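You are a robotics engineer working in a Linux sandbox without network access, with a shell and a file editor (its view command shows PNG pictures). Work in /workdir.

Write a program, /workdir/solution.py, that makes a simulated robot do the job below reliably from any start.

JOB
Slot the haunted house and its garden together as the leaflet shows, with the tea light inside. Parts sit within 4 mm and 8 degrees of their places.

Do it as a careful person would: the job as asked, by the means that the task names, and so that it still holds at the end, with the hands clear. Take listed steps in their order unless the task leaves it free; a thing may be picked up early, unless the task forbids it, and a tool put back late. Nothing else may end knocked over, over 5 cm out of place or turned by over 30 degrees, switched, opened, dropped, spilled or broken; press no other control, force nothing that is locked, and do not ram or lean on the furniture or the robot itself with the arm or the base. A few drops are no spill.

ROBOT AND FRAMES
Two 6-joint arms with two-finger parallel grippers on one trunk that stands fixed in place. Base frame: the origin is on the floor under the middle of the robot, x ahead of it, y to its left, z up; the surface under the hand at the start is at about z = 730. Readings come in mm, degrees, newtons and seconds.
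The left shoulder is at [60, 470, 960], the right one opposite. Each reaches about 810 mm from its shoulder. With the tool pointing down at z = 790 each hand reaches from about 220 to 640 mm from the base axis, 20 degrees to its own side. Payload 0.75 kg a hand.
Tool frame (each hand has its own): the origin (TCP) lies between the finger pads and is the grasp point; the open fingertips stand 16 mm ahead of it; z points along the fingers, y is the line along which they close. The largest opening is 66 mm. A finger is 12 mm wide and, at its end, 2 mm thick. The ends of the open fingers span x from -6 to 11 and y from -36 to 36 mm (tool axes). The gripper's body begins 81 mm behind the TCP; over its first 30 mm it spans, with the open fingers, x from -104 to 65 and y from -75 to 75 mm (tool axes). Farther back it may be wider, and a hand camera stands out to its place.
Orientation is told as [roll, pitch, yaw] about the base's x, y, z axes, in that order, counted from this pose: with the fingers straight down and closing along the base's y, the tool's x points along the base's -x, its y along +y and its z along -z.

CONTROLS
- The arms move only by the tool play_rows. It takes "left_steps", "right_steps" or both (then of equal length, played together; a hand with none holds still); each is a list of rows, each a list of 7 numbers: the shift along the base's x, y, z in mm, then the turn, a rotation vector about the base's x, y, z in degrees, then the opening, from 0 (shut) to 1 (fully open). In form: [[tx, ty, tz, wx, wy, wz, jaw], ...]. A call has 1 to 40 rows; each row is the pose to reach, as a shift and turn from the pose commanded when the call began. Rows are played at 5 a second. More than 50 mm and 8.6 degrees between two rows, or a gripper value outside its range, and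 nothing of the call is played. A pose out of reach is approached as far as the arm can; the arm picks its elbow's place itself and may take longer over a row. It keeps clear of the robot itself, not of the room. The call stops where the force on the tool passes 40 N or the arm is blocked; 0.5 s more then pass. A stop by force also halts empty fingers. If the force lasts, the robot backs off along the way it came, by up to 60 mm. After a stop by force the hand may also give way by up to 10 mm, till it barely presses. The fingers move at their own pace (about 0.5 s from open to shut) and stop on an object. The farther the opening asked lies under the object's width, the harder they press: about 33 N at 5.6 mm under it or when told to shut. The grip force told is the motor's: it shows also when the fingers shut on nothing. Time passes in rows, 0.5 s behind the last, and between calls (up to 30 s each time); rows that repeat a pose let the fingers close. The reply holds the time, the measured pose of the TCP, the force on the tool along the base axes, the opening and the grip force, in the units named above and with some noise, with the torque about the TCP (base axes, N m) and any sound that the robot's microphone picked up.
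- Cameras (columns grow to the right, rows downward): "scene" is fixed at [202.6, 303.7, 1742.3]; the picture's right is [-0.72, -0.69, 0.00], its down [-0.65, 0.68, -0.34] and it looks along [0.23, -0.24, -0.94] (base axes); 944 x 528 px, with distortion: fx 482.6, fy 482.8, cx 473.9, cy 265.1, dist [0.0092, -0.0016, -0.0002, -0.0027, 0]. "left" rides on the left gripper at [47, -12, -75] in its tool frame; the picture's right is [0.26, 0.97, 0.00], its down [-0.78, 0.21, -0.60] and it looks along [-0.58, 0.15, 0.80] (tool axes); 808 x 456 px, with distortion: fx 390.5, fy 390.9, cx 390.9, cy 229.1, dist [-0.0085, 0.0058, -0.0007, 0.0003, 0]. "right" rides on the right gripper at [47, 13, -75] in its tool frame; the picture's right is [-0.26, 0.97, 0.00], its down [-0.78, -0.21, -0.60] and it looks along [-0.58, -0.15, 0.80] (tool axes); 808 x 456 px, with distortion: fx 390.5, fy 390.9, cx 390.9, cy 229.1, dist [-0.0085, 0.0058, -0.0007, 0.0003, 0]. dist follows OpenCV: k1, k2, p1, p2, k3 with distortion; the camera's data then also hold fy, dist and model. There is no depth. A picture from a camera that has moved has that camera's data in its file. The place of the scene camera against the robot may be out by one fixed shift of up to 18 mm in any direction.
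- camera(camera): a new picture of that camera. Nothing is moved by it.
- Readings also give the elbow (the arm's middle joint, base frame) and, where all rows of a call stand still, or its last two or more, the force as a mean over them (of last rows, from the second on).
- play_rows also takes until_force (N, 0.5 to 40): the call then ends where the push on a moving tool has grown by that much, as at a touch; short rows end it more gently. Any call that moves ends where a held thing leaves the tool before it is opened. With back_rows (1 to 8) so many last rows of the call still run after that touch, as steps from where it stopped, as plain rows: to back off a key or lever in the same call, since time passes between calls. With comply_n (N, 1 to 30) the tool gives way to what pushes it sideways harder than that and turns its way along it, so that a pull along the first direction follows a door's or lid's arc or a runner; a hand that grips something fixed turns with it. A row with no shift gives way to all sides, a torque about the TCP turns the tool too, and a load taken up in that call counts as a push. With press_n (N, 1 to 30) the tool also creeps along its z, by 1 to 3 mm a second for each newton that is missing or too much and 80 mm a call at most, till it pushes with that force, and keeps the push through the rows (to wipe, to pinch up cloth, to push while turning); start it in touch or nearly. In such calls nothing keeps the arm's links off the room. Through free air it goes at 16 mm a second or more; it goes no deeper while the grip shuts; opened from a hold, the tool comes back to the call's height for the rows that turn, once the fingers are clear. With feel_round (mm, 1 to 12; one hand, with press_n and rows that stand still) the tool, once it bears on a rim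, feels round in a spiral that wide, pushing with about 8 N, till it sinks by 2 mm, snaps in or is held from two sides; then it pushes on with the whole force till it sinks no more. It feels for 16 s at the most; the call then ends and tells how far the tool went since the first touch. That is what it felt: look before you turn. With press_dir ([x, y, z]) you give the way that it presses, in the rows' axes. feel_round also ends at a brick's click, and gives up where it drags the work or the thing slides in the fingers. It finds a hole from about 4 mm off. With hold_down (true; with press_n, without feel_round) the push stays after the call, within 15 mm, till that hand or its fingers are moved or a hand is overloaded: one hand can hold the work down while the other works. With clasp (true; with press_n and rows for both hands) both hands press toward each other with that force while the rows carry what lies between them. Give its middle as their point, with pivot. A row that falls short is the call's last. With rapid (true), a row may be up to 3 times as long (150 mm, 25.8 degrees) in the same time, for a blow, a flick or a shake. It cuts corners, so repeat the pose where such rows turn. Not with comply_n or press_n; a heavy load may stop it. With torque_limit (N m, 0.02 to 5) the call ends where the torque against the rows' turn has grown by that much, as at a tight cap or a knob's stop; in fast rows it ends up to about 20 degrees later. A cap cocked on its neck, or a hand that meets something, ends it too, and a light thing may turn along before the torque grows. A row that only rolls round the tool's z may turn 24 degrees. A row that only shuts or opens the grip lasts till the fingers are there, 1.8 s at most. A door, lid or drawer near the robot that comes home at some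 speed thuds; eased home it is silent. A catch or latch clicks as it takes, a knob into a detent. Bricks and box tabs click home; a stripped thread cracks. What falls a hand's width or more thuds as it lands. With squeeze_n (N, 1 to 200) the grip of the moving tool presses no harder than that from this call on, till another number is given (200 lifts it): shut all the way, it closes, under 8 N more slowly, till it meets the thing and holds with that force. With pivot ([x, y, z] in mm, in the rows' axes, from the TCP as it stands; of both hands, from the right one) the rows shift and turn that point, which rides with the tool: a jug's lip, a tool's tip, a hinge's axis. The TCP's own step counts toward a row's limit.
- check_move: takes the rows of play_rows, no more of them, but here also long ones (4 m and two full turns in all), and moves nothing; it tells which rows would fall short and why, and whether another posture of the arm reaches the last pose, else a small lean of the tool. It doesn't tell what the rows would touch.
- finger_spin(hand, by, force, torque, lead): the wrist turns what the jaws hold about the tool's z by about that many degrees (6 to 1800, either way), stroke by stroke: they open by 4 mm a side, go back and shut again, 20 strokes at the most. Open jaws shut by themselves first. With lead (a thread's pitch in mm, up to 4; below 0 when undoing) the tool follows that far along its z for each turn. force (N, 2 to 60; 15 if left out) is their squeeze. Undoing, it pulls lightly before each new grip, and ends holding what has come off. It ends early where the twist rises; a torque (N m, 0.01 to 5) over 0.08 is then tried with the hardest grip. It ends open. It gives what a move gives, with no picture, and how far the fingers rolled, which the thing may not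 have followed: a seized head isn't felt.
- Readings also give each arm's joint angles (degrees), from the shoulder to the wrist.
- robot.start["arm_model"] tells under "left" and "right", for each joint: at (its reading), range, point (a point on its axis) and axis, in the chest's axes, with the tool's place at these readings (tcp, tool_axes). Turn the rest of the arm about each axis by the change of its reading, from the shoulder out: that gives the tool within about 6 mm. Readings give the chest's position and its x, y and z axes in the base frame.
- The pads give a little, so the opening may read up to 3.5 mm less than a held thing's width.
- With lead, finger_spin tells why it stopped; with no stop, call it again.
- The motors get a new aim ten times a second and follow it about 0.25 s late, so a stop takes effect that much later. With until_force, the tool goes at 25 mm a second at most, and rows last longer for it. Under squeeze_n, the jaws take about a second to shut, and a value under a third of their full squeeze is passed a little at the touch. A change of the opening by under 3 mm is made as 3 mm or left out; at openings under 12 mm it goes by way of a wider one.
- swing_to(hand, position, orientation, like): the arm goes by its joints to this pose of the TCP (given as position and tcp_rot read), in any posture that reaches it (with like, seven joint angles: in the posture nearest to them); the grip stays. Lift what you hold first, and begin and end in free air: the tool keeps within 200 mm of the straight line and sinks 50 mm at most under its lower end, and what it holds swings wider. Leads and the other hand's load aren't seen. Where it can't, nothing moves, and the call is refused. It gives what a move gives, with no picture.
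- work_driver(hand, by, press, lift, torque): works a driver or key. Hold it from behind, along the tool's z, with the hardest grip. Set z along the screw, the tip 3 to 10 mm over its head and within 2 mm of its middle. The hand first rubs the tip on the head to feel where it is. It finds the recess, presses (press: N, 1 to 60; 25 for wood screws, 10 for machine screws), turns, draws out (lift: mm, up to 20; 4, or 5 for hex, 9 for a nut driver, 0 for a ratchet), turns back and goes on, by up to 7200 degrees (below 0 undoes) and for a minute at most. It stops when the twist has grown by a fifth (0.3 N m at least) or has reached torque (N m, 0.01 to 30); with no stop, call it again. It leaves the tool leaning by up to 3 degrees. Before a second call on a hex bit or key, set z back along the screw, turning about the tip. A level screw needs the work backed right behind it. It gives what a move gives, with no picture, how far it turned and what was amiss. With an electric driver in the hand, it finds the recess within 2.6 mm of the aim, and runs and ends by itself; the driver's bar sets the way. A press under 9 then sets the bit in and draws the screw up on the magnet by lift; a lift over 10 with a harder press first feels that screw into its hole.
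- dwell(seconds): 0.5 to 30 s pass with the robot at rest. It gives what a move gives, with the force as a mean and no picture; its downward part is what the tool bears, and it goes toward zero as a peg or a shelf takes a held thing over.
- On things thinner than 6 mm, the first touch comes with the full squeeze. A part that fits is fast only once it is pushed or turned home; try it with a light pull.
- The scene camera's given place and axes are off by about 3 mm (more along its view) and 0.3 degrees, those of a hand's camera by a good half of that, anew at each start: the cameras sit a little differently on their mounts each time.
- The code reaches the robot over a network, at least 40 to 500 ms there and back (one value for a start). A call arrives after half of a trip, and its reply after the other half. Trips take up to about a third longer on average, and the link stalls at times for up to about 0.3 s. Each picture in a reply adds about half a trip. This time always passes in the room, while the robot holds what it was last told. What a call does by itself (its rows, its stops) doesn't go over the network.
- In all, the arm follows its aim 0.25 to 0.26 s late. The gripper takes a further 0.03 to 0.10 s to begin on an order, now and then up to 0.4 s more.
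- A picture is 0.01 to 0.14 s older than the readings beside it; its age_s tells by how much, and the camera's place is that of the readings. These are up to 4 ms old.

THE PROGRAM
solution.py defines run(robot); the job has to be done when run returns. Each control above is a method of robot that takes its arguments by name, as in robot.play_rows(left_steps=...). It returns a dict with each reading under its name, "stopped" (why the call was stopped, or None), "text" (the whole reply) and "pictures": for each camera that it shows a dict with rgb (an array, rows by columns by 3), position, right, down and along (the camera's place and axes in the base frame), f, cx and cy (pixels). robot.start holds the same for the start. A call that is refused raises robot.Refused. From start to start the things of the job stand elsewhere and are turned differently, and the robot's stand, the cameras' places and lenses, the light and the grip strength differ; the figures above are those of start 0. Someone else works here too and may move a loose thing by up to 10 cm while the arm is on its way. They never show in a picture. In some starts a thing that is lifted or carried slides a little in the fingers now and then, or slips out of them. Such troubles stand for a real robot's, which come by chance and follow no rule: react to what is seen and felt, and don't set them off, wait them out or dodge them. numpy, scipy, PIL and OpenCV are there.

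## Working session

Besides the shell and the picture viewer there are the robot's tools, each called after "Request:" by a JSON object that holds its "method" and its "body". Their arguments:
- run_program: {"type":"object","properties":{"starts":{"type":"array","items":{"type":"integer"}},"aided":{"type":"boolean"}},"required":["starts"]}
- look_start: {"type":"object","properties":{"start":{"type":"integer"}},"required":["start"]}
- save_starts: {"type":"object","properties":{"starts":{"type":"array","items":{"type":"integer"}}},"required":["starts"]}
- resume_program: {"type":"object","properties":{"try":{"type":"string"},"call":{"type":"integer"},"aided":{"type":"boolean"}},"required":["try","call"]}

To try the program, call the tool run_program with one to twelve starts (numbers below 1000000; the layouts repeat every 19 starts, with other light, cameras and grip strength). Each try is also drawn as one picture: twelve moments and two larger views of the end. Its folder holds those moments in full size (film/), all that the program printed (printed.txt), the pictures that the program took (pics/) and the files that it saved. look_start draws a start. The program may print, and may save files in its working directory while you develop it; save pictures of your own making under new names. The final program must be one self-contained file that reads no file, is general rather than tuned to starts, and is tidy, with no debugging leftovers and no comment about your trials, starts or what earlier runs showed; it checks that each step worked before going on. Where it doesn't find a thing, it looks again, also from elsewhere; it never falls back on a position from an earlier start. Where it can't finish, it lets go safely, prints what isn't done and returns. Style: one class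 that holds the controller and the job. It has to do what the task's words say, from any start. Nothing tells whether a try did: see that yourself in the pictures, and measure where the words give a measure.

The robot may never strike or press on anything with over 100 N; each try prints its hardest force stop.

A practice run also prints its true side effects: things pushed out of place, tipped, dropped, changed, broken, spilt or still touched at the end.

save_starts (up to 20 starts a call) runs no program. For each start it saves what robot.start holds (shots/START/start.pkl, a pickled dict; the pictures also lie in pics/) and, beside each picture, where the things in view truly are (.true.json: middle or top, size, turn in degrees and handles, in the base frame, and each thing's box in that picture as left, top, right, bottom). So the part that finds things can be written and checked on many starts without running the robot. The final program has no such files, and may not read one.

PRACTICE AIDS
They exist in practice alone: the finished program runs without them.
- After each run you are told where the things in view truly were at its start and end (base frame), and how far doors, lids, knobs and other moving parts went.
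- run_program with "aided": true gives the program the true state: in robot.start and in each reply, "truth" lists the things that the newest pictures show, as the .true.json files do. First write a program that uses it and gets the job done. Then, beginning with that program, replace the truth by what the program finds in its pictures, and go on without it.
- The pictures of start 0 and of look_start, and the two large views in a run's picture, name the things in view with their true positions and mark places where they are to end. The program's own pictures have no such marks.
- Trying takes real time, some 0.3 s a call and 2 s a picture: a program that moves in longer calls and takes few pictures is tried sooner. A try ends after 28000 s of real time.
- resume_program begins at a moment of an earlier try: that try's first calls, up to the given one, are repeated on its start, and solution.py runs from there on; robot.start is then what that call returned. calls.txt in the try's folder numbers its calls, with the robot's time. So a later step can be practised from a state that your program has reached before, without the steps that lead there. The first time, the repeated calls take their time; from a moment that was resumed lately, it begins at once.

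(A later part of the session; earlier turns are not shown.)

```bash
cd /workdir; cat src/f_job.py
```

```text
# ------------------------------------------------------------------- the job

TABLE_HEIGHT, MAT = 730.0, 9.0
BACKED_OFF, PADS = shift(-36 * Z), shift((2.5, 0, 8))
NUDGE, DETOUR = 42.0, 6.0
# How far a frame may be out before a fit: along its three axes, then about them.
BOARD_PLAY = np.array([4, 4, 3, 0.7, 0.7, 2])
LOOSE_PLAY = np.array([6, 6, 6, 1.5, 1.5, 6])
FALLEN_PLAY = np.array([6, 6, 6, 8, 8, 8])
SLOTTED_PLAY = np.array([1.5, 1.5, 1, 2, 0.7, 1])
GRIP_PLAY = np.array([4, 1, 4, 0.7, 5, 0.7])
GIVEN_PLAY = np.array([2, 2, 2, 0.5, 0.5, 0.5])
OWN_VIEW_PLAY = np.array([0.5, 0.5, 0.5, 0.15, 0.15, 0.15])
OTHER_VIEW_PLAY = np.array([3, 3, 3, 0.7, 0.7, 0.7])
# Joint offsets, joint flex per N m, and the camera's seat on its mount.
CALIBRATION_PLAY = np.array([0.7, 1.2, 1.2, 1.5, 1.5, 3, 0.01, 0.15, 0.3, 0.7, 0.7, 0.01,
                             1.2, 1.2, 1.2, 0.15, 0.15, 0.15])


def loosen(thing):
    """Lets a thing stand by itself, where it is."""
    attach(thing, None)
    thing.play = BOARD_PLAY if thing.name in BOARDS else FALLEN_PLAY if is_card(thing) else LOOSE_PLAY


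class HouseBuilder:
    """The controller of both arms, and the job. A step that goes wrong raises RuntimeError."""

    def __init__(self, robot):
        self.robot, self.random, self.kinds = robot, np.random.default_rng(0), kinds()
        self.arms = [self.make_arm(side) for side in MIRROR]
        self.arms[0].other, self.arms[1].other = self.arms[::-1]
        self.note(robot.start)
        self.things, self.set_parts = [], {}
        self.base, self.floor, self.mat = self.new_thing("base"), floor_at(TABLE_HEIGHT + 150), None

    def make_arm(self, side):
        picture, hand = self.robot.start["pictures"][side], frame(side + " hand")
        mount = inverse(read_pose(self.robot.start, side)) @ picture_pose(picture)
        blank = make_view(picture, mount, 1, [])
        return Record(hand=hand, side=side, grip=frame("grip", hand, PADS), held=None, command=None,
                      style=None,
                      opening=FULL_OPENING, read_mount=mount, mount=mount, gain=np.ones(3),
                      lens=blank.lens, size=blank.size, calibration=np.zeros(18),
                      lag=np.zeros((2, 6)))

    # ---- moving

    def locate(self, arm, read):
        arm.read = joints_for(arm.side, read)
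        arm.joints = arm.read + joint_errors(arm.side, arm.calibration, arm.read)
        arm.hand.local = tool_pose(arm.side, arm.joints)

    def note(self, reply):
        for arm in self.arms:
            self.locate(arm, read_pose(reply, arm.side))
            arm.width, arm.angles = reply[arm.side + "_grip_width"], reply[arm.side + "_joint angles"]

    def lag_of(self, arm, joints, ways):
        return joint_lag(arm.side, joints, ways) + arm.lag[0] + ways * arm.lag[1]

    def take_command(self, arm):
        """Commands the pose that the arm rests in, so that rows have a known origin."""
        arm.command = tool_pose(arm.side, arm.read - self.lag_of(arm, arm.read, 0))
        angles = Rotation.from_matrix((arm.command @ TOOL_DOWN)[:3, :3]).as_euler("xyz", degrees=True)
        try:
            self.note(self.robot.swing_to(hand=arm.side, position=arm.command[:3, 3].tolist(),
                                          orientation=angles.tolist(), like=list(arm.angles)))
        except self.robot.Refused:
            pass

    def send(self, arm, poses, **options):
        """Plays commanded poses as rows, in as many calls as they need."""
        queue = []
        for start, end in zip([arm.command, *poses], poses):
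            size = step_of(inverse(start) @ end)
            count = 1 + int(max(length(size[:3]) / 45, length(size[3:]) / 7))
            queue += list(between(start, end, np.arange(1, count + 1) / count))
        while queue:
            batch = np.array(queue[:40])
            spins = step_of(batch @ inverse(arm.command))[:, 3:]
            count = np.argmax(np.r_[length(spins) > 120, True])
            rows = np.c_[batch[:, :3, 3] - arm.command[:3, 3], spins,
                         np.full(len(batch), arm.opening / FULL_OPENING)][:count]
            reply = self.robot.play_rows(**{arm.side + "_steps": rows.round(4).tolist()}, **options)
            self.note(reply)
            arm.command, queue = batch[count - 1], queue[count:]
            short = [key for key in reply if "out of reach" in key]
            if reply["stopped"] or short:
                self.take_command(arm)
                raise RuntimeError(f"the {arm.side} arm stopped: {reply['stopped'] or reply[short[0]]}")

    def follow(self, arm, path, touching=False):
        """Moves along true joint angles, one set a row, leading each joint by its lag."""
        if np.isnan(path).any():
            raise RuntimeError(f"the {arm.side} arm doesn't reach that far")
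        path, ways = np.vstack([arm.joints, path]), [np.zeros(6)]
        for change in np.diff(path, axis=0):
            ways.append(np.clip(ways[-1] + change / 0.04, -1, 1))
        ways[0] = 0.8 * ways[min(2, len(ways) - 1)]
        read = path - joint_errors(arm.side, arm.calibration, path)
        read = path - joint_errors(arm.side, arm.calibration, read)
        self.send(arm, tool_pose(arm.side, read - self.lag_of(arm, read, np.array(ways))))
        if not touching:
            miss = np.clip(arm.joints - path[-1], -0.5, 0.5) * (np.abs(ways[-1]) > 0.99)
            arm.lag += 0.2 * np.array([miss, miss * ways[-1]])

    def trace(self, arm, poses, touching=False):
        self.follow(arm, joints_for(arm.side, np.asarray(poses)), touching)

    def glide(self, arm, pose, pitch=4.0, touching=False):
        """Moves the hand straight to a pose, so many mm a row."""
        size = step_of(inverse(world(arm.hand)) @ pose)
        count = 1 + int(max(length(size[:3]), 2 * length(size[3:])) / pitch)
        shares = np.r_[np.arange(0.5, count), count] / count
        self.trace(arm, between(world(arm.hand), pose, shares), touching)

    def set_opening(self, arm, opening):
        if opening != arm.opening:
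            arm.opening = opening
            self.send(arm, [arm.command])

    # ---- finding a way

    def bodies(self, arm, joints=None):
        joints = arm.joints if joints is None else joints
        return [frame("gripper", None, tool_pose(arm.side, joints), shape=gripper(round(arm.width))),
                frame("forearm", None, joint_frames(arm.side, joints)[2], shape=FOREARM_BULK)]

    def obstacles(self, but):
        """All but one thing, and but what rides on it while it is carried."""
        load = but if but and self.holder_of(but) else None
        return [self.floor, STAND] + [thing for thing in self.things
                                      if thing is not but and not rides_on(thing, load)]

    def in_hand(self, arm):
        return inverse(world(arm.hand)) @ world(arm.held)

    def clearance(self, arm, joints, obstacles, enough=ROOMY):
        hands = tool_pose(arm.side, joints)
        movers = [(gripper(round(arm.width)), hands),
                  (FOREARM_BULK, joint_frames(arm.side, joints)[2])]
        if arm.held:
            movers.append((arm.held.shape, hands @ self.in_hand(arm)))
        return np.min([gaps_between(model, poses, obstacles, enough) for model, poses in movers], axis=0)

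    def rows_through(self, arm, corners):
        """Joint angles along straight lines between postures, eased at both ends."""
        fine = np.vstack([np.linspace(a, b, 25) for a, b in zip(corners, corners[1:])])
        hands = tool_pose(arm.side, fine)
        sizes = step_of(inverse(hands[:-1]) @ hands[1:])
        efforts = np.max([length(sizes[:, :3]) / 32, length(sizes[:, 3:]) / 6.5,
                          np.abs(np.diff(fine, axis=0)).max(1) / 8], axis=0)
        done = np.r_[0, np.cumsum(efforts + 1e-6)]
        paces = np.r_[0.2, 0.5, np.ones(int(done[-1])), 0.6, 0.3, 0.1]
        marks = np.cumsum(paces) / paces.sum() * done[-1]
        return np.stack([np.interp(marks, done, angles) for angles in fine.T], axis=1)

    def slowed(self, arm, path, gaps):
        """The same path, with shorter rows where it passes close to things."""
        steps = length(np.diff(tool_pose(arm.side, path)[:, :3, 3], axis=0))
        counts = np.ceil(steps / (6 + 1.2 * np.clip(np.minimum(gaps[:-1], gaps[1:]), 0, None)))
        return np.vstack([path[0], *(np.linspace(a, b, int(count) + 1)[1:]
                                     for a, b, count in zip(path, path[1:], counts))])

    def find_path(self, arm, goal):
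        """A free way to a posture: straight, or over poses above its two ends. None if none."""
        obstacles = self.obstacles(arm.held) + self.bodies(arm.other)
        ends = np.array([arm.joints, goal])
        hands, gaps = tool_pose(arm.side, ends), self.clearance(arm, ends, obstacles, 25)
        inward = unit((shoulder(arm.side) - hands[:, :3, 3]) * (1, 1, 0))
        best, best_slack, spread = None, -np.inf, self.random.uniform
        for attempt in range(60 if gaps[1] > 0 else 0):
            rises = spread(0, 220, (2, 1)) if attempt > 4 else 40 * attempt
            offsets = rises * (Z + inward * spread(0, 0.2 + attempt / 25, (2, 1)))
            offsets += self.random.normal(0, attempt, (2, 3)) - hands[:, :3, 2] * (attempt % 3) * 30
            vias = joints_for(arm.side, shift(offsets) @ hands)
            path = self.rows_through(arm, [arm.joints, *vias[joint_room(vias) > -4], goal])
            away = length(tool_pose(arm.side, path)[:, None, :3, 3] - hands[:, :3, 3])
            found = self.clearance(arm, path, obstacles, 25)
            slack = (found - np.minimum(25, (gaps + 0.3 * away).min(1))).min()
            least = np.minimum(6, (gaps - 1.5 + 0.1 * away).min(1))
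            if slack > best_slack and (found > least).all():
                best, best_slack = self.slowed(arm, path, found), slack
            if best_slack > -2 - attempt / 4:
                break
        return best

    def travel(self, arm, *goals):
        """Goes to the first of some postures that it has a free way to. An idle other arm steps
        aside where it must."""
        idle = not arm.other.held
        for goal in filter(lambda joints: joint_room(joints) > -4, goals):
            crowded = idle and self.clearance(arm, goal[None], self.bodies(arm.other))[0] < 45
            path = None if crowded else self.find_path(arm, goal)
            if path is None and idle:
                self.park(arm.other)
                path, idle = self.find_path(arm, goal), False
            if path is not None:
                return self.follow(arm, path)
        raise RuntimeError(f"the {arm.side} arm finds no free way")

    def park(self, arm):
        pose = shift((330, -340 * MIRROR[arm.side], 1040)) @ TOOL_DOWN
        path = self.find_path(arm, joints_for(arm.side, pose))
        if path is not None:
            self.follow(arm, path)

    # ---- looking

    def look(self, arm):
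        picture = self.robot.camera(camera=arm.side)["pictures"][arm.side]
        self.locate(arm, picture_pose(picture) @ inverse(arm.read_mount))
        view = make_view(picture, world(arm.hand) @ arm.mount, arm.gain,
                         self.bodies(arm) + self.bodies(arm.other))
        view.side = arm.side
        return view

    def viewpoints(self, arm, focus, near, far, count=30):
        """Free postures with the camera on a point, the handiest first."""
        tries, spread, found = 4000, self.random.uniform, []
        outward = heading(focus - shoulder(arm.side))
        hands = (turn(Z, outward + spread(-80, 80, tries)) @ turn(Y, -spread(-20, 88, tries))
                 @ TOOL_DOWN @ turn(Z, spread(-180, 180, tries)))
        sights = (hands @ arm.mount)[:, :3, :3] @ unit((0, -0.15, 1))
        eyes = focus - sights * spread(near, far, (tries, 1))
        hands[:, :3, 3] = eyes - hands[:, :3, :3] @ arm.mount[:3, 3]
        joints = joints_for(arm.side, hands)
        costs = strain(joints) + np.abs(joints - arm.joints).max(1) / 60 + spread(0, 2, tries)
        for some in np.array_split(joints[np.argsort(costs)[:np.isfinite(costs).sum()]], 12):
            some = some[self.clearance(arm, some, self.obstacles(arm.held), 26) > 25]
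            if arm.other.held:
                some = some[self.clearance(arm, some, self.bodies(arm.other), 41) > 40]
            found += list(some)
            if len(found) >= count:
                break
        if not found:
            raise RuntimeError(f"the {arm.side} camera gets no view")
        return np.array(found[:count])

    def idle_arm(self, point):
        """The empty hand that is nearest to a point."""
        arm = self.arms[int(point[1] < 0)]
        return arm.other if arm.held else arm

    def holder_of(self, thing):
        return next((arm for arm in self.arms if arm.held is thing), None)

    def freedom(self, thing):
        return (thing.parent, GRIP_PLAY) if self.holder_of(thing) else (thing, thing.play)

    def aim_at(self, arm, thing, anchors=(), then=None):
        """Takes the camera to where it will place a thing best, by itself or against anchors."""
        def doubt(joints):
            view = self.foresee(arm, joints)
            free = [(thing, (3, 3, 3, 1, 3, 1))] + [(view, OTHER_VIEW_PLAY)] * bool(anchors)
            detour = sum(np.abs(joints - end).max() for end in (arm.joints, then) if end is not None)
            return foreseen_doubt(view, [thing, *anchors], self.things, free) + detour / 1200

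        self.set_opening(arm, FULL_OPENING)
        focus = carry(world(thing), thing.shape.middle * (0.4 if anchors else 1))
        near = 110 + thing.shape.radius
        choices = self.viewpoints(arm, focus, near, near + (150 if arm.other.held else 100), 40)
        self.travel(arm, *sorted(choices, key=doubt)[:4])

    def measure(self, views, needed, around=(), search=16, free=None):
        """Fits things, with all on the same boards, to views; the first view sets the frame.
        Unless the pictures agree with the fit, all stays as it was."""
        roots = [root_of(thing) for thing in (*needed, *around)]
        targets = sorted((thing for thing in self.things if any(rides_on(thing, root) for root in roots)),
                         key=lambda thing: id(root_of(thing)))
        free = (free or [self.freedom(thing) for thing in targets]) + [
            (view, OWN_VIEW_PLAY if view.side == views[0].side else OTHER_VIEW_PLAY) for view in views[1:]]
        before = [node.local for node, _ in free]
        result = fit(views, targets, self.things, free, search)
        good = all(count >= 20 and share > 0.45
                   for count, share in (agreement(result, thing) for thing in (*needed, None)))
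        for (node, _), local in zip(free, before):
            if not good or not any(rides_on(thing, node) for thing in (*needed, *around)):
                node.local = local
        return result if good else None

    def recognise(self, thing, views, tiles, attitudes, key=None):
        """Puts a thing at its likeliest place in the views, and tells how well it fits there."""
        others, best = [other for other in self.things if not rides_on(other, thing)], (0, thing.local)
        found = sorted((sighting for view in views
                        for sighting in sightings(view, thing, others, tiles, attitudes, key)[:3]),
                       key=lambda sighting: -sighting[0])
        twins = [carry(world(other), other.shape.middle) for other in others
                 if other.name == thing.name]
        for _, thing.local in found[:3]:
            result = fit(views, [thing], others + [thing], [(thing, thing.play)], 0, (7, 5, 3, 2))
            if all(length(carry(thing.local, thing.shape.middle) - twin) > 15 for twin in twins):
                best = max(best, (rating_of(result, thing), thing.local), key=lambda rated: rated[0])
        rating, thing.local = best
        return rating

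    def yaws(self, thing, span, pose):
        """A pose turned about the upright, in steps fine enough for the thing to be recognised."""
        reach = length(carry(pose, thing.shape.cloud)[:, :2]).max()
        count = int(np.radians(span) * reach / (1.7 * max(3, thing.shape.radius / 25))) + 1
        return turn(Z, ((np.arange(count) + 0.5) / count - 0.5) * span) @ pose

    def bench_tiles(self, z):
        return grid(np.arange(220, 780, TILE), np.arange(-810, 811, TILE), [z])

    def foresee(self, arm, joints):
        """The view that a posture would give, without its picture."""
        camera = tool_pose(arm.side, joints) @ arm.mount
        return frame("view", None, camera, lens=arm.lens, size=arm.size, screens=screens_for(
            camera, self.bodies(arm, joints) + self.bodies(arm.other)))

    def shown_in(self, view, spots):
        """Whether a view shows spots on the bench whole, with the room above them."""
        eye = world(view)[:3, 3]
        around = (spots + np.array([(30, 0, 0), (-30, 0, 0), (0, 30, 0), (0, -30, 0), (0, 0, 70)])[:, None])
        around = around.reshape(-1, 3)
        clear = in_frame(view, pixels(view, around)) & ~hidden_by_robot(view, around)
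        aslant = length((spots - eye)[:, :2]) > 70
        return clear.reshape(5, -1).all(0) & aslant & (length(spots - eye) < 460)

    def survey_views(self, centre, reach=np.inf):
        """Pictures that cover the bench, from a centre outward."""
        unseen = grid(np.arange(270, 700, 42), np.arange(-660, 661, 44), [centre[2]])
        unseen = unseen[length(unseen - centre) < reach]
        while len(unseen):
            remoteness = length((unseen - centre) * (1, 0.7, 1))
            spot, worth = unseen[remoteness.argmin()], np.exp((remoteness.min() - remoteness) / 150)
            arm, seen = self.idle_arm(spot), length(unseen - spot) < 1
            try:
                self.set_opening(arm, FULL_OPENING)
                self.travel(arm, max(self.viewpoints(arm, spot, 290, 390, 40), key=lambda joints:
                                     worth @ self.shown_in(self.foresee(arm, joints), unseen)))
                view = self.look(arm)
                seen |= self.shown_in(view, unseen)
                yield view
            except RuntimeError:
                seen = length(unseen - spot) < 60
            unseen = unseen[~seen]

    def views_round(self, focus):
        """Pictures of a point: from above, then from sides that are as unlike as can be."""
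        arm, sights = self.idle_arm(focus), []
        self.set_opening(arm, FULL_OPENING)
        for _ in range(4):
            choices = self.viewpoints(arm, focus, 260, 330, 150)
            alongs = unit(focus - (tool_pose(arm.side, choices) @ arm.mount)[:, :3, 3])
            novelty = np.min([angle_between(alongs, sight) for sight in sights] or 0, axis=0)
            self.travel(arm, *choices[np.argsort(0.6 * angle_between(alongs, -Z) - novelty)[:5]])
            sights.append(unit(focus - (world(arm.hand) @ arm.mount)[:3, 3]))
            yield self.look(arm)

    # ---- finding the base, and calibrating the arms on it

    def find_base(self):
        ground, self.base.play = TABLE_HEIGHT + MAT, 3 * BOARD_PLAY
        if not any(self.spot(self.base, view, self.base.kind.rests, ground)
                   for view in self.survey_views(np.array([470, 0, ground]))):
            raise RuntimeError("the base is nowhere to be seen")
        self.things.append(self.base)

    def sight_base(self, arm):
        """The base's pose in the camera, with its weights; None where it isn't seen well."""
        view, pose = self.look(arm), self.base.local
        attitudes = self.yaws(self.base, 16, turn(Z, heading(pose[:2, 0])))
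        result = (self.recognise(self.base, [view], [pose[:3, 3]], attitudes) > 0.5
                  and self.measure([view], [self.base], search=0))
        seen, self.base.local = inverse(world(view)) @ self.base.local, pose
        if not result:
            return None
        lawn = carry(world(view) @ seen, grid(np.arange(-135, 140, 15), (-60, -15, 15, 90), [0]))
        lawn = pixels(view, lawn[~hidden_by_robot(view, lawn)])
        colour = np.median(sample(view.rgb, lawn[in_frame(view, lawn)][None])[0], axis=0)
        doubt = inverse(result.information) + np.diag((0.3, 0.3, 0.3, 0.08, 0.08, 0.08)) ** 2
        return Record(arm=arm, read=arm.read, seen=seen, gain=arm.gain * colour / GREEN,
                      weights=np.linalg.cholesky(inverse(doubt)).T)

    def solve_calibration(self, sights):
        def base_at(values):
            return shift(values[36:39]) @ turn(Z, values[39])

        def misses(values):
            found = [values[:36] / np.tile(CALIBRATION_PLAY, 2),
                     [(values[38] - TABLE_HEIGHT - MAT - SLAB) / 3]]
            for arm, calibration in zip(self.arms, values[:36].reshape(2, 18)):
                own = [sight for sight in sights if sight.arm is arm]
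                if own:
                    read, seen, weights = (np.array([getattr(sight, key) for sight in own])
                                           for key in ("read", "seen", "weights"))
                    cameras = (tool_pose(arm.side, read + joint_errors(arm.side, calibration, read))
                               @ arm.read_mount @ moved(calibration[12:]))
                    found.append((weights @ step_of(inverse(cameras @ seen) @ base_at(values))[..., None]).ravel())
            return np.concatenate(found)

        start = np.r_[self.arms[0].calibration, self.arms[1].calibration,
                      self.base.local[:3, 3], heading(self.base.local[:2, 0])]
        values = least_squares(misses, start, loss="soft_l1", f_scale=2).x
        self.base.local = base_at(values)
        for arm, arm.calibration in zip(self.arms, values[:36].reshape(2, 18)):
            arm.mount = arm.read_mount @ moved(arm.calibration[12:])
            self.locate(arm, tool_pose(arm.side, arm.read))

    def calibrate(self):
        """Each camera looks at the base from postures as unlike as can be."""
        sights = []
        for arm in self.arms:
            tried, own = [], []
            while len(own) < 7:
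                if len(tried) == 14:
                    raise RuntimeError(f"the {arm.side} camera doesn't see the base well")
                focus = carry(self.base.local, np.r_[self.random.uniform(-40, 40, 2), 0])
                choices = self.viewpoints(arm, focus, 200, 330, 80)
                choices = choices[(tool_pose(arm.side, choices) @ arm.mount)[:, 2, 2] < -0.6]
                novelty = np.min([length((choices - joints) * (2, 2, 2, 1, 1, 0.7))
                                  for joints in tried or [arm.joints]], axis=0)
                self.travel(arm, *choices[np.argsort(-novelty if tried else novelty)[:5]])
                tried.append(arm.joints)
                sight = self.sight_base(arm)
                if sight:
                    own.append(sight)
                    arm.gain = np.median([sight.gain for sight in own], axis=0)
                    self.solve_calibration(sights + own)
            sights += own
            self.park(arm)
        self.base.play = BOARD_PLAY
        self.mat, self.base.home = self.base.local[2, 3] - SLAB, self.base.local

    # ---- finding the parts

    def racks(self):
        return [thing for thing in self.things if thing.name == "rack"]

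    def missing(self):
        names = [task.name for task in LEAFLET] + ["rack", "rack", "leaflet"]
        for thing in self.things:
            if thing.name in names:
                names.remove(thing.name)
        return names

    def new_thing(self, name):
        kind, play = self.kinds[name], BOARD_PLAY if name in BOARDS else LOOSE_PLAY
        return frame(name, shape=kind.shape, kind=kind, play=play)

    def find_cards(self, rack, views):
        """Takes the best fitting cards in a rack one by one, as the front ones hide others."""
        tiles = carry(rack.local, grid((-38, 38), (-76, 0, 76), [0]))
        while True:
            rated = []
            for name in dict.fromkeys(self.missing()):
                part = self.new_thing(name)
                if is_card(part):
                    part.play = SLOTTED_PLAY * (2, 2, 1, 1, 1, 1)
                    sunk = -10 - min(0, part.shape.cloud[:, 2].min() * 10 / TAB)
                    attitude = shift(sunk * Z) @ turn(Z, heading(rack.local[:2, 0]) + 90)
                    rated.append((self.recognise(part, views, tiles, [attitude]), part))
            count = len(self.things)
            for rating, part in sorted(rated, key=lambda pair: -pair[0]):
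                spot = part.local[:3, 3]
                if rating > 0.55 and all(length((spot - world(other)[:3, 3])[:2]) > 35
                                         for other in self.things if other.parent is rack):
                    part.home, part.play = part.local, SLOTTED_PLAY
                    attach(part, rack)
                    self.things.append(part)
            if len(self.things) == count:
                return

    def read_rack(self, rack):
        """Looks at the faces of a rack's cards from two sides."""
        arm, views = self.arms[int(rack.local[1, 3] < 0)], []
        front = rack.local[:3, 0] * -np.sign(rack.local[0, 0])
        for sideways in (-0.3, 0.3):
            wanted = -(front + Z + sideways * rack.local[:3, 1])
            focus = carry(rack.local, 25 * Z)
            choices = self.viewpoints(arm, focus, 240, 320, 80)
            cameras = tool_pose(arm.side, choices) @ arm.mount
            askew = angle_between(cameras[:, :3, 2], wanted) + 40 * (1 - np.abs(cameras[:, :3, 0] @ rack.local[:3, 1]))
            self.travel(arm, *choices[np.argsort(askew)[:5]])
            views.append(self.look(arm))
        attitudes = self.yaws(rack, 10, turn(Z, heading(rack.local[:2, 0])))
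        if self.recognise(rack, views, [rack.local[:3, 3]], attitudes) > 0.4:
            self.find_cards(rack, views)
        if not any(thing.parent is rack for thing in self.things):
            self.things.remove(rack)
        return views

    def spot(self, thing, view, rests, ground):
        """Whether a view shows a thing in one of some rests, on a top of that height."""
        tiles, best = self.bench_tiles(ground), (0.52, None)
        for pose, key in rests:
            span = 360 / len(thing.kind.turns) if pose[2, 2] > 0.99 else 360
            if thing.name == "leaflet":
                tiles, span = tiles[tiles[:, 0] > self.base.local[0, 3] + 100], 16
            rating = self.recognise(thing, [view], tiles, self.yaws(thing, span, pose), key)
            best = max(best, (rating, thing.local), key=lambda rated: rated[0])
        if best[1] is not None:
            thing.local = best[1]
        return best[1] is not None

    def board_under(self, thing):
        spot = np.r_[carry(world(thing), thing.shape.middle)[:2], self.mat + SLAB / 2]
        return next((board for board in [self.base] + self.racks()
                     if distance_to(board.shape, carry(inverse(board.local), spot[None])) < 0), None)

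    def stands_free(self, thing):
        """Whether a thing lies clear of the boards, rather than in one of them."""
        boards = [other for other in self.things if other.name in ("base", "rack")]
        low = carry(thing.local, thing.shape.cloud)
        low = low[low[:, 2] < low[:, 2].min() + 2] * (1, 1, 0) + (self.mat + SLAB / 2) * Z
        return all((distance_to(board.shape, carry(inverse(board.local), low)) < -4).mean() < 0.3
                   for board in boards)

    def survey(self):
        """Looks over the bench till every thing is found, and a second time if need be."""
        for again in (False, True):
            for first in self.survey_views(self.base.local[:3, 3] - SLAB * Z):
                views = [first]
                for view in views:
                    for thing in map(self.new_thing, reversed(self.missing())):
                        rests = thing.kind.rests + thing.kind.falls * again
                        if self.spot(thing, view, rests, self.mat - 3) and self.stands_free(thing):
                            thing.home = thing.local
                            self.things.append(thing)
                            views += self.read_rack(thing) if thing.name == "rack" else []
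                if not any(self.kinds[name].rests or again for name in self.missing()):
                    break
            for rack in self.racks() * 2:
                if self.missing():
                    self.read_rack(rack)
            if not self.missing():
                self.floor = floor_at(self.mat)
                return
        raise RuntimeError("nowhere to be seen: " + ", ".join(self.missing()))
```

```bash
cd /workdir; cat dev/sum.sh dev/tr.sh dev/nests.py; N=14 W=170 dev/sum.sh 027
```

```text
#!/bin/bash
# sum.sh NNN : mishaps per run
for d in /workdir/runs/$1_*; do echo "== $(basename $d) $(tail -1 $d/trace.txt | cut -c1-7) $(grep -c '> nest' $d/trace.txt)n $(grep -c ' BAD ' $d/trace.txt)bad $(grep -c '> hand_over' $d/trace.txt)h"; sed 's/  */ /g' $d/trace.txt | grep -a ' ! \|!BUG\|ODD\|SEEK\|GAVEUP\|NOPATH\|UNREACH\|REFUSED' | cut -c1-${W:-130} | head -${N:-8}; done
#!/bin/bash
# tr.sh RUN from-pattern [to-pattern] : condensed trace
sed 's/  */ /g;s/\[ /[/g;s/ \]/]/g;s/^ [0-9]* //' /workdir/runs/$1/trace.txt | sed -n "/$2/,${3:+/}${3:-\$}${3:+/}p" | grep -v "${HIDE:- f [lr] \|> aim_at\|> inspect\|> let_go\|> grip\|> park\|> work_down\|^ File\| OFF \| grip [lr]}" | cut -c1-${W:-170}
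import sys,re,glob
for d in sorted(glob.glob('/workdir/runs/%s_*'%sys.argv[1])):
    L=[re.sub(r' +',' ',l).replace('[ ','[').replace(' ]',']').strip() for l in open(d+'/trace.txt',errors='ignore')]
    task='';out=[];cur=None
    for l in L:
        m=re.search(r'TASK (\d+) (.*) cpu',l)
        if m: task=m.group(1)+' '+m.group(2)
        if '> seat' in l: cur=[task,re.search(r'seat (\w+)',l).group(1),[]];out.append(cur)
        if cur is None: continue
        if '> nest' in l or '> feel_in' in l: cur[2].append('N')
        if 'since the first touch' in l or 'it sank' in l or ('ODD play_rows' in l and 'stopped' in l): cur[2].append('F+' if 'it sank' in l else 'F!' if "'stopped'" in l else 'F-')
        if '> work_down' in l: cur[2].append('W')
        m=re.search(r' at \[(.*?)\]',l)
        if m:
            v=[float(x) for x in m.group(1).split()]
            cur[2].append('(%.0f,%.0f,%.1f)'%tuple(v[:3]) if cur[2] and cur[2][-1]=='N' else '%.1f'%v[2])
    print('==',d[-11:])
    for t,a,s in out:
        if s.count('N')>1 or s.count('W')>1 or len(sys.argv)>2: print('  ',t,a[0],' '.join(s))
== 027_start57   1397  1n 113bad 0h
 355 c124 ODD play_rows {'stopped': 'stopped in row 3 (left hand): it sank and bears again, or is held from two sides; the commanded pose is now the measured one', 'the l
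 465 c171 ODD play_rows {'stopped': 'stopped in row 3 (left hand): it sank and bears again, or is held from two sides; the commanded pose is now the measured one', 'the l
 748 c284 ODD play_rows {'the right tool went since the first touch': [0.7, 2.1, -0.2]}
 939 c374 SEEK bat False [ 414.4 100.4 891.2 -0.5 0.8 -174.9] normal [ 0. -0.01 1. ]
 939 c374 ! keep_track the bat is nowhere to be seen
 1002 c393 ODD play_rows {'the left tool went since the first touch': [-1.9, 2.8, 0.8]}
 1033 c404 ODD play_rows {'the left tool went since the first touch': [-2.2, -0.3, 1.0]}
 1090 c430 ODD play_rows {'the left tool went since the first touch': [-3.1, 2.7, -0.1]}
 1118 c451 ! seat the bat doesn't go home
 1161 c470 SEEK base True [432. 49.4 752.5 0.1 0.1 4.1] normal [-0. 0. 1.]
 1360 c528 SEEK roof False [414.2 119.6 808.2 0.8 -0. 6.3] normal [0. 0.01 1. ]
 1360 c528 ! keep_track the roof is nowhere to be seen
 1397 c548 ! seat the bat isn't seen over the roof
== 027_start59   2219  3n 48bad 4h
 449 c179 SEEK roof True [414.1 232.9 735. 0.2 0.1 47.8] normal [-0. 0. 1.]
 514 c197 ODD play_rows {'stopped': 'stopped in row 3 (left hand): it sank and bears again, or is held from two sides; the commanded pose is now the measured one', 'the l
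 1255 c512 ODD play_rows {'stopped': 'stopped in row 3 (right hand): it sank and bears again, or is held from two sides; the commanded pose is now the measured one', 'the
 1319 c537 ODD play_rows {'the right tool went since the first touch': [-6.2, -4.5, -0.2]}
 1341 c542 ODD play_rows {'the right tool went since the first touch': [-5.3, -3.4, -0.1]}
 1364 c547 ODD play_rows {'the right tool went since the first touch': [-5.5, -3.3, -0.2]}
 1386 c552 ODD play_rows {'the right tool went since the first touch': [-9.3, -5.6, -0.1]}
 1408 c557 ODD play_rows {'the right tool went since the first touch': [-6.6, -4.3, -0.2]}
 1431 c562 ODD play_rows {'the right tool went since the first touch': [-5.6, -3.5, -0.2]}
 1431 c565 ! seat the gravestone doesn't go home
 1473 c579 ODD play_rows {'the right tool went since the first touch': [-5.8, -3.7, -0.1]}
 1495 c584 ODD play_rows {'the right tool went since the first touch': [-5.3, -3.9, -0.1]}
 1511 c589 ODD play_rows {'stopped': 'stopped in row 3 (right hand): it sank and bears again, or is held from two sides; the commanded pose is now the measured one', 'the
 1533 c594 ODD play_rows {'the right tool went since the first touch': [-4.9, -4.6, -0.1]}
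== 027_start64   2517  9n 177bad 1h
 357 c119 ODD play_rows {'the left tool went since the first touch': [9.6, 12.4, 0.5]}
 375 c124 ODD play_rows {'the left tool went since the first touch': [13.5, 14.4, -0.2]}
 847 c312 ODD play_rows {'stopped': 'stopped in row 3 (right hand): it sank and bears again, or is held from two sides; the commanded pose is now the measured one', 'the 
 894 c337 ODD play_rows {'stopped': 'stopped in row 3 (right hand): it sank and bears again, or is held from two sides; the commanded pose is now the measured one', 'the 
 920 c346 ODD play_rows {'stopped': 'stopped in row 3 (right hand): it sank and bears again, or is held from two sides; the commanded pose is now the measured one', 'the 
 931 c354 ! seat the bat doesn't go home
 979 c369 ODD play_rows {'stopped': 'stopped in row 3 (right hand): it sank and bears again, or is held from two sides; the commanded pose is now the measured one', 'the 
 1367 c545 ODD play_rows {'the right tool went since the first touch': [-3.0, -2.7, 0.9]}
 1391 c550 ODD play_rows {'the right tool went since the first touch': [-2.7, -3.1, 0.0]}
 1564 c625 ODD play_rows {'the right tool went since the first touch': [-3.3, -4.1, 0.5]}
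 1607 c644 ODD play_rows {'stopped': 'stopped in row 3 (right hand): it sank and bears again, or is held from two sides; the commanded pose is now the measured one', 'the
 1617 c651 ! seat the bat doesn't go home
 1667 c665 ODD play_rows {'the right tool went since the first touch': [-4.5, -2.8, -0.1]}
 1691 c670 ODD play_rows {'the right tool went since the first touch': [-0.5, -4.1, 0.5]}
== 027_start65   1912  4n 13bad 3h
 376 c118 ODD play_rows {'stopped': 'stopped in row 3 (left hand): it sank and bears again, or is held from two sides; the commanded pose is now the measured one', 'the l
 520 c169 ODD play_rows {'stopped': 'stopped in row 3 (left hand): it sank and bears again, or is held from two sides; the commanded pose is now the measured one', 'the l
 882 c297 ODD play_rows {'the right tool went since the first touch': [0.1, 7.4, 0.5]}
 908 c302 ODD play_rows {'the right tool went since the first touch': [1.7, 6.6, 1.0]}
 934 c307 ODD play_rows {'the right tool went since the first touch': [0.9, 5.9, -0.5]}
 959 c312 ODD play_rows {'the right tool went since the first touch': [10.4, -8.5, 4.1]}
 1196 c390 ODD play_rows {'stopped': 'stopped in row 3 (right hand): it sank and bears again, or is held from two sides; the commanded pose is now the measured one', 'the
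 1215 c395 ODD play_rows {'stopped': 'stopped in row 3 (right hand): it sank and bears again, or is held from two sides; the commanded pose is now the measured one', 'the
 1240 c400 ODD play_rows {'the right tool went since the first touch': [-5.6, -6.4, -0.9]}
 1265 c405 ODD play_rows {'the right tool went since the first touch': [-4.1, -6.5, -0.9]}
 1288 c410 ODD play_rows {'stopped': 'stopped in row 3 (right hand): it sank and bears again, or is held from two sides; the commanded pose is now the measured one', 'the
 1312 c415 ODD play_rows {'the right tool went since the first touch': [-19.5, -11.7, -0.5]}
 1313 c418 ! seat the black tree doesn't go home
 1540 c496 ODD play_rows {'stopped': 'stopped in row 3 (right hand): it sank and bears again, or is held from two sides; the commanded pose is now the measured one', 'the
== 027_start69   1487  3n 13bad 2h
 323 c120 ODD play_rows {'stopped': 'stopped in row 3 (left hand): it sank and bears again, or is held from two sides; the commanded pose is now the measured one', 'the l
 1104 c451 ODD play_rows {'the right tool went since the first touch': [-6.8, -6.0, -0.1]}
 1124 c456 ODD play_rows {'stopped': 'stopped in row 3 (right hand): it sank and bears again, or is held from two sides; the commanded pose is now the measured one', 'the
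 1146 c461 ODD play_rows {'the right tool went since the first touch': [-5.2, -9.6, 0.0]}
 1168 c466 ODD play_rows {'the right tool went since the first touch': [-6.4, -10.3, 0.0]}
 1190 c471 ODD play_rows {'the right tool went since the first touch': [-8.1, -6.3, 0.0]}
 1208 c476 ODD play_rows {'stopped': 'stopped in row 3 (right hand): it sank and bears again, or is held from two sides; the commanded pose is now the measured one', 'the
 1209 c479 ! seat the gravestone doesn't go home
 1258 c497 ODD play_rows {'stopped': 'stopped in row 3 (right hand): it sank and bears again, or is held from two sides; the commanded pose is now the measured one', 'the
 1292 c507 ODD play_rows {'stopped': 'stopped in row 3 (right hand): it sank and bears again, or is held from two sides; the commanded pose is now the measured one', 'the
 1315 c513 ODD play_rows {'stopped': 'stopped in row 3 (right hand): it sank and bears again, or is held from two sides; the commanded pose is now the measured one', 'the
 1323 c520 ! seat the gravestone doesn't go home
 1369 c538 ODD play_rows {'stopped': 'stopped in row 3 (right hand): it sank and bears again, or is held from two sides; the commanded pose is now the measured one', 'the
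 1409 c552 ODD play_rows {'the right tool went since the first touch': [-5.9, -5.2, -0.2]}
== 027_start75   1966  3n 56bad 3h
 442 c150 ODD play_rows {'stopped': 'stopped in row 3 (left hand): it sank and bears again, or is held from two sides; the commanded pose is now the measured one', 'the l
 785 c284 ! advance no grasp takes the roof to its place
 997 c363 ODD play_rows {'the right tool went since the first touch': [2.9, 2.8, -1.2]}
 1562 c566 ODD play_rows {'the right tool went since the first touch': [-9.5, -12.7, -0.1]}
 1782 c647 NOPATH right [ 70. 21. 83. -11. 34. -4.] [ 17. 30. 116. 63. 52. -135.] [('base', array([25. , 11.5])), ('gripper', array([ 7.8, 25. ]))]
 1811 c655 ODD play_rows {'stopped': 'stopped in row 3 (right hand): it sank and bears again, or is held from two sides; the commanded pose is now the measured one', 'the
== 027_start77   1676  3n 9bad 4h
 885 c358 ODD play_rows {'stopped': 'stopped in row 3 (right hand): it sank and bears again, or is held from two sides; the commanded pose is now the measured one', 'the 
 1046 c423 ODD play_rows {'stopped': 'stopped in row 3 (right hand): it sank and bears again, or is held from two sides; the commanded pose is now the measured one', 'the
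 1104 c451 ODD play_rows {'stopped': 'stopped in row 3 (right hand): it sank and bears again, or is held from two sides; the commanded pose is now the measured one', 'the
 1200 c489 ODD play_rows {'stopped': 'stopped in row 3 (left hand): it sank and bears again, or is held from two sides; the commanded pose is now the measured one', 'the 
 1214 c494 ODD play_rows {'stopped': 'stopped in row 3 (left hand): it sank and bears again, or is held from two sides; the commanded pose is now the measured one', 'the 
 1228 c499 ODD play_rows {'stopped': 'stopped in row 3 (left hand): it sank and bears again, or is held from two sides; the commanded pose is now the measured one', 'the 
 1243 c504 ODD play_rows {'stopped': 'stopped in row 3 (left hand): it sank and bears again, or is held from two sides; the commanded pose is now the measured one', 'the 
 1258 c509 ODD play_rows {'stopped': 'stopped in row 3 (left hand): it sank and bears again, or is held from two sides; the commanded pose is now the measured one', 'the 
 1276 c514 ODD play_rows {'stopped': 'stopped in row 3 (left hand): it sank and bears again, or is held from two sides; the commanded pose is now the measured one', 'the 
 1277 c517 ! seat the pumpkin doesn't go home
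 1436 c580 ODD play_rows {'stopped': 'stopped in row 3 (right hand): it sank and bears again, or is held from two sides; the commanded pose is now the measured one', 'the
 1522 c609 ODD play_rows {'stopped': 'stopped in row 3 (left hand): it sank and bears again, or is held from two sides; the commanded pose is now the measured one', 'the 
 1602 c637 ODD play_rows {'the left tool went since the first touch': [-4.0, 6.6, -0.2]}
 1624 c642 ODD play_rows {'the left tool went since the first touch': [-6.9, 4.5, -0.1]}
== 027_start78   1719  4n 102bad 1h
 376 c130 ODD play_rows {'stopped': 'stopped in row 3 (left hand): it sank and bears again, or is held from two sides; the commanded pose is now the measured one', 'the l
 650 c246 ! seat the side wall doesn't go home
 760 c294 NOPATH right [ 70. 4. 101. -53. 41. 15.] [40. 53. 38. -5. 80. 31.] [('window wall', array([25. , 3.1])), ('door wall', array([25. , 3.8])), ('gripper', array([ 
 1007 c393 ODD play_rows {'the right tool went since the first touch': [4.5, 1.9, 0.2]}
 1031 c400 ODD play_rows {'stopped': 'stopped in row 3 (right hand): it sank and bears again, or is held from two sides; the commanded pose is now the measured one', 'the
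 1061 c411 ODD play_rows {'stopped': 'stopped in row 3 (right hand): it sank and bears again, or is held from two sides; the commanded pose is now the measured one', 'the
 1095 c420 ODD play_rows {'the right tool went since the first touch': [-1.5, -3.6, -0.1]}
 1119 c425 ODD play_rows {'the right tool went since the first touch': [2.9, -10.4, -0.1]}
 1143 c430 ODD play_rows {'the right tool went since the first touch': [-0.6, -5.2, 0.2]}
 1157 c440 ! seat the bat isn't seen over the roof
 1227 c465 ODD play_rows {'the right tool went since the first touch': [3.1, 4.7, 0.2]}
 1251 c473 ODD play_rows {'stopped': 'stopped in row 3 (right hand): it sank and bears again, or is held from two sides; the commanded pose is now the measured one', 'the
 1283 c482 ODD play_rows {'the right tool went since the first touch': [3.6, -11.0, 0.0]}
 1308 c487 ODD play_rows {'the right tool went since the first touch': [5.5, 2.3, 0.2]}
== 027_start80   1679  8n 13bad 1h
 417 c154 ODD play_rows {'stopped': 'stopped in row 3 (left hand): it sank and bears again, or is held from two sides; the commanded pose is now the measured one', 'the l
 719 c279 ODD play_rows {'the right tool went since the first touch': [6.8, 1.7, 0.5]}
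 742 c284 ODD play_rows {'the right tool went since the first touch': [0.9, -1.1, -0.1]}
 766 c289 ODD play_rows {'the right tool went since the first touch': [-1.2, -0.8, -0.3]}
 876 c338 SEEK cap True [ 354.5 -349.5 749.9 -0.2 0.3 -21. ] normal [-0. -0. 1.]
 1155 c437 ODD play_rows {'the right tool went since the first touch': [-6.0, -8.3, -0.2]}
 1164 c442 ODD play_rows {'stopped': 'stopped in row 3 (right hand): it sank and bears again, or is held from two sides; the commanded pose is now the measured one', 'the
 1218 c467 ODD play_rows {'stopped': 'stopped in row 3 (right hand): it sank and bears again, or is held from two sides; the commanded pose is now the measured one', 'the
 1302 c495 ODD play_rows {'the right tool went since the first touch': [-3.3, -9.2, -0.1]}
 1324 c500 ODD play_rows {'the right tool went since the first touch': [-1.7, -4.0, -0.1]}
 1337 c505 ODD play_rows {'stopped': 'stopped in row 3 (right hand): it sank and bears again, or is held from two sides; the commanded pose is now the measured one', 'the
 1470 c553 ODD play_rows {'the left tool went since the first touch': [-2.1, 6.8, -0.2]}
 1491 c558 ODD play_rows {'stopped': 'stopped in row 3 (left hand): it sank and bears again, or is held from two sides; the commanded pose is now the measured one', 'the 
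 1514 c563 ODD play_rows {'the left tool went since the first touch': [-2.8, 5.2, 0.1]}
== 027_start82   2453  3n 108bad 3h
 356 c137 ODD play_rows {'stopped': 'stopped in row 3 (left hand): it sank and bears again, or is held from two sides; the commanded pose is now the measured one', 'the l
 419 c162 ODD play_rows {'the left tool went since the first touch': [6.8, 6.7, -2.2]}
 821 c330 ODD play_rows {'the right tool went since the first touch': [-2.2, -1.3, 0.0]}
 840 c335 ODD play_rows {'stopped': 'stopped in row 3 (right hand): it sank and bears again, or is held from two sides; the commanded pose is now the measured one', 'the 
 1235 c490 ODD play_rows {'stopped': 'stopped in row 3 (right hand): it sank and bears again, or is held from two sides; the commanded pose is now the measured one', 'the
 1294 c515 ODD play_rows {'stopped': 'stopped in row 3 (right hand): it sank and bears again, or is held from two sides; the commanded pose is now the measured one', 'the
 1422 c566 ODD play_rows {'stopped': 'stopped in row 3 (left hand): it sank and bears again, or is held from two sides; the commanded pose is now the measured one', 'the 
 1493 c599 NOPATH right [ 65. 5. 85. -17. 65. -21.] [ 17. 28. 118. 64. 52. -135.] [('base', array([25. , 11.5])), ('gripper', array([ 4.1, 25. ]))]
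 1493 c599 NOPATH left [ 62. 13. 82. 3. 40. 137.] [ 26. -11. 106. -0. 85. 26.] [('fence', array([ 4.7, 25. ])), ('gripper', array([10.3, 25. ]))]
 1493 c599 NOPATH right [ 65. 5. 85. -17. 65. -21.] [ 17. 28. 118. 64. 52. -135.] [('base', array([25. , 11.5])), ('gripper', array([ 4.1, 25. ]))]
 1493 c599 ! seat the right arm finds no free way
 1708 c692 SEEK bat False [459. -74.7 888.6 3.6 -3.7 -78.6] normal [0.01 0.08 1. ]
 1708 c692 ! keep_track the bat is nowhere to be seen
 1837 c752 SEEK bat False [459. -74.7 888.6 3.6 -3.7 -78.6] normal [0.01 0.08 1. ]
== 027_start85   2107  3n 56bad 2h
 343 c121 ODD play_rows {'stopped': 'stopped in row 3 (left hand): it sank and bears again, or is held from two sides; the commanded pose is now the measured one', 'the l
 430 c152 ODD play_rows {'the left tool went since the first touch': [-19.1, -9.1, -0.5]}
 452 c157 ODD play_rows {'the left tool went since the first touch': [-3.7, -0.6, -0.8]}
 475 c162 ODD play_rows {'the left tool went since the first touch': [-13.2, -4.1, -0.3]}
 506 c171 ODD play_rows {'the left tool went since the first touch': [-13.0, -1.1, -0.3]}
 862 c315 ODD play_rows {'the right tool went since the first touch': [0.3, 5.9, -0.4]}
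 1047 c392 ! seat the cap isn't seen over the tower
 1162 c434 ODD play_rows {'stopped': 'stopped in row 3 (right hand): it sank and bears again, or is held from two sides; the commanded pose is now the measured one', 'the
 1373 c516 ODD play_rows {'stopped': 'stopped in row 3 (right hand): it sank and bears again, or is held from two sides; the commanded pose is now the measured one', 'the
 1448 c542 ODD play_rows {'stopped': 'stopped in row 3 (right hand): it sank and bears again, or is held from two sides; the commanded pose is now the measured one', 'the
 1752 c660 ODD play_rows {'stopped': 'stopped in row 3 (left hand): it sank and bears again, or is held from two sides; the commanded pose is now the measured one', 'the 
 1978 c750 SEEK bat False [439.2 -65.9 890.1 -0.7 4.3 175. ] normal [-0.01 0.05 1. ]
 1978 c750 ! keep_track the bat is nowhere to be seen
== 027_start91   1550  3n 14bad 3h
 403 c161 ODD play_rows {'stopped': 'stopped in row 3 (left hand): it sank and bears again, or is held from two sides; the commanded pose is now the measured one', 'the l
 671 c275 ODD play_rows {'stopped': 'stopped in row 3 (right hand): it sank and bears again, or is held from two sides; the commanded pose is now the measured one', 'the 
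 973 c397 ODD play_rows {'stopped': 'stopped in row 3 (right hand): it sank and bears again, or is held from two sides; the commanded pose is now the measured one', 'the 
 1143 c460 ODD play_rows {'the right tool went since the first touch': [-8.1, -10.2, -0.7]}
 1284 c523 ODD play_rows {'stopped': 'stopped in row 3 (left hand): it sank and bears again, or is held from two sides; the commanded pose is now the measured one', 'the 
```

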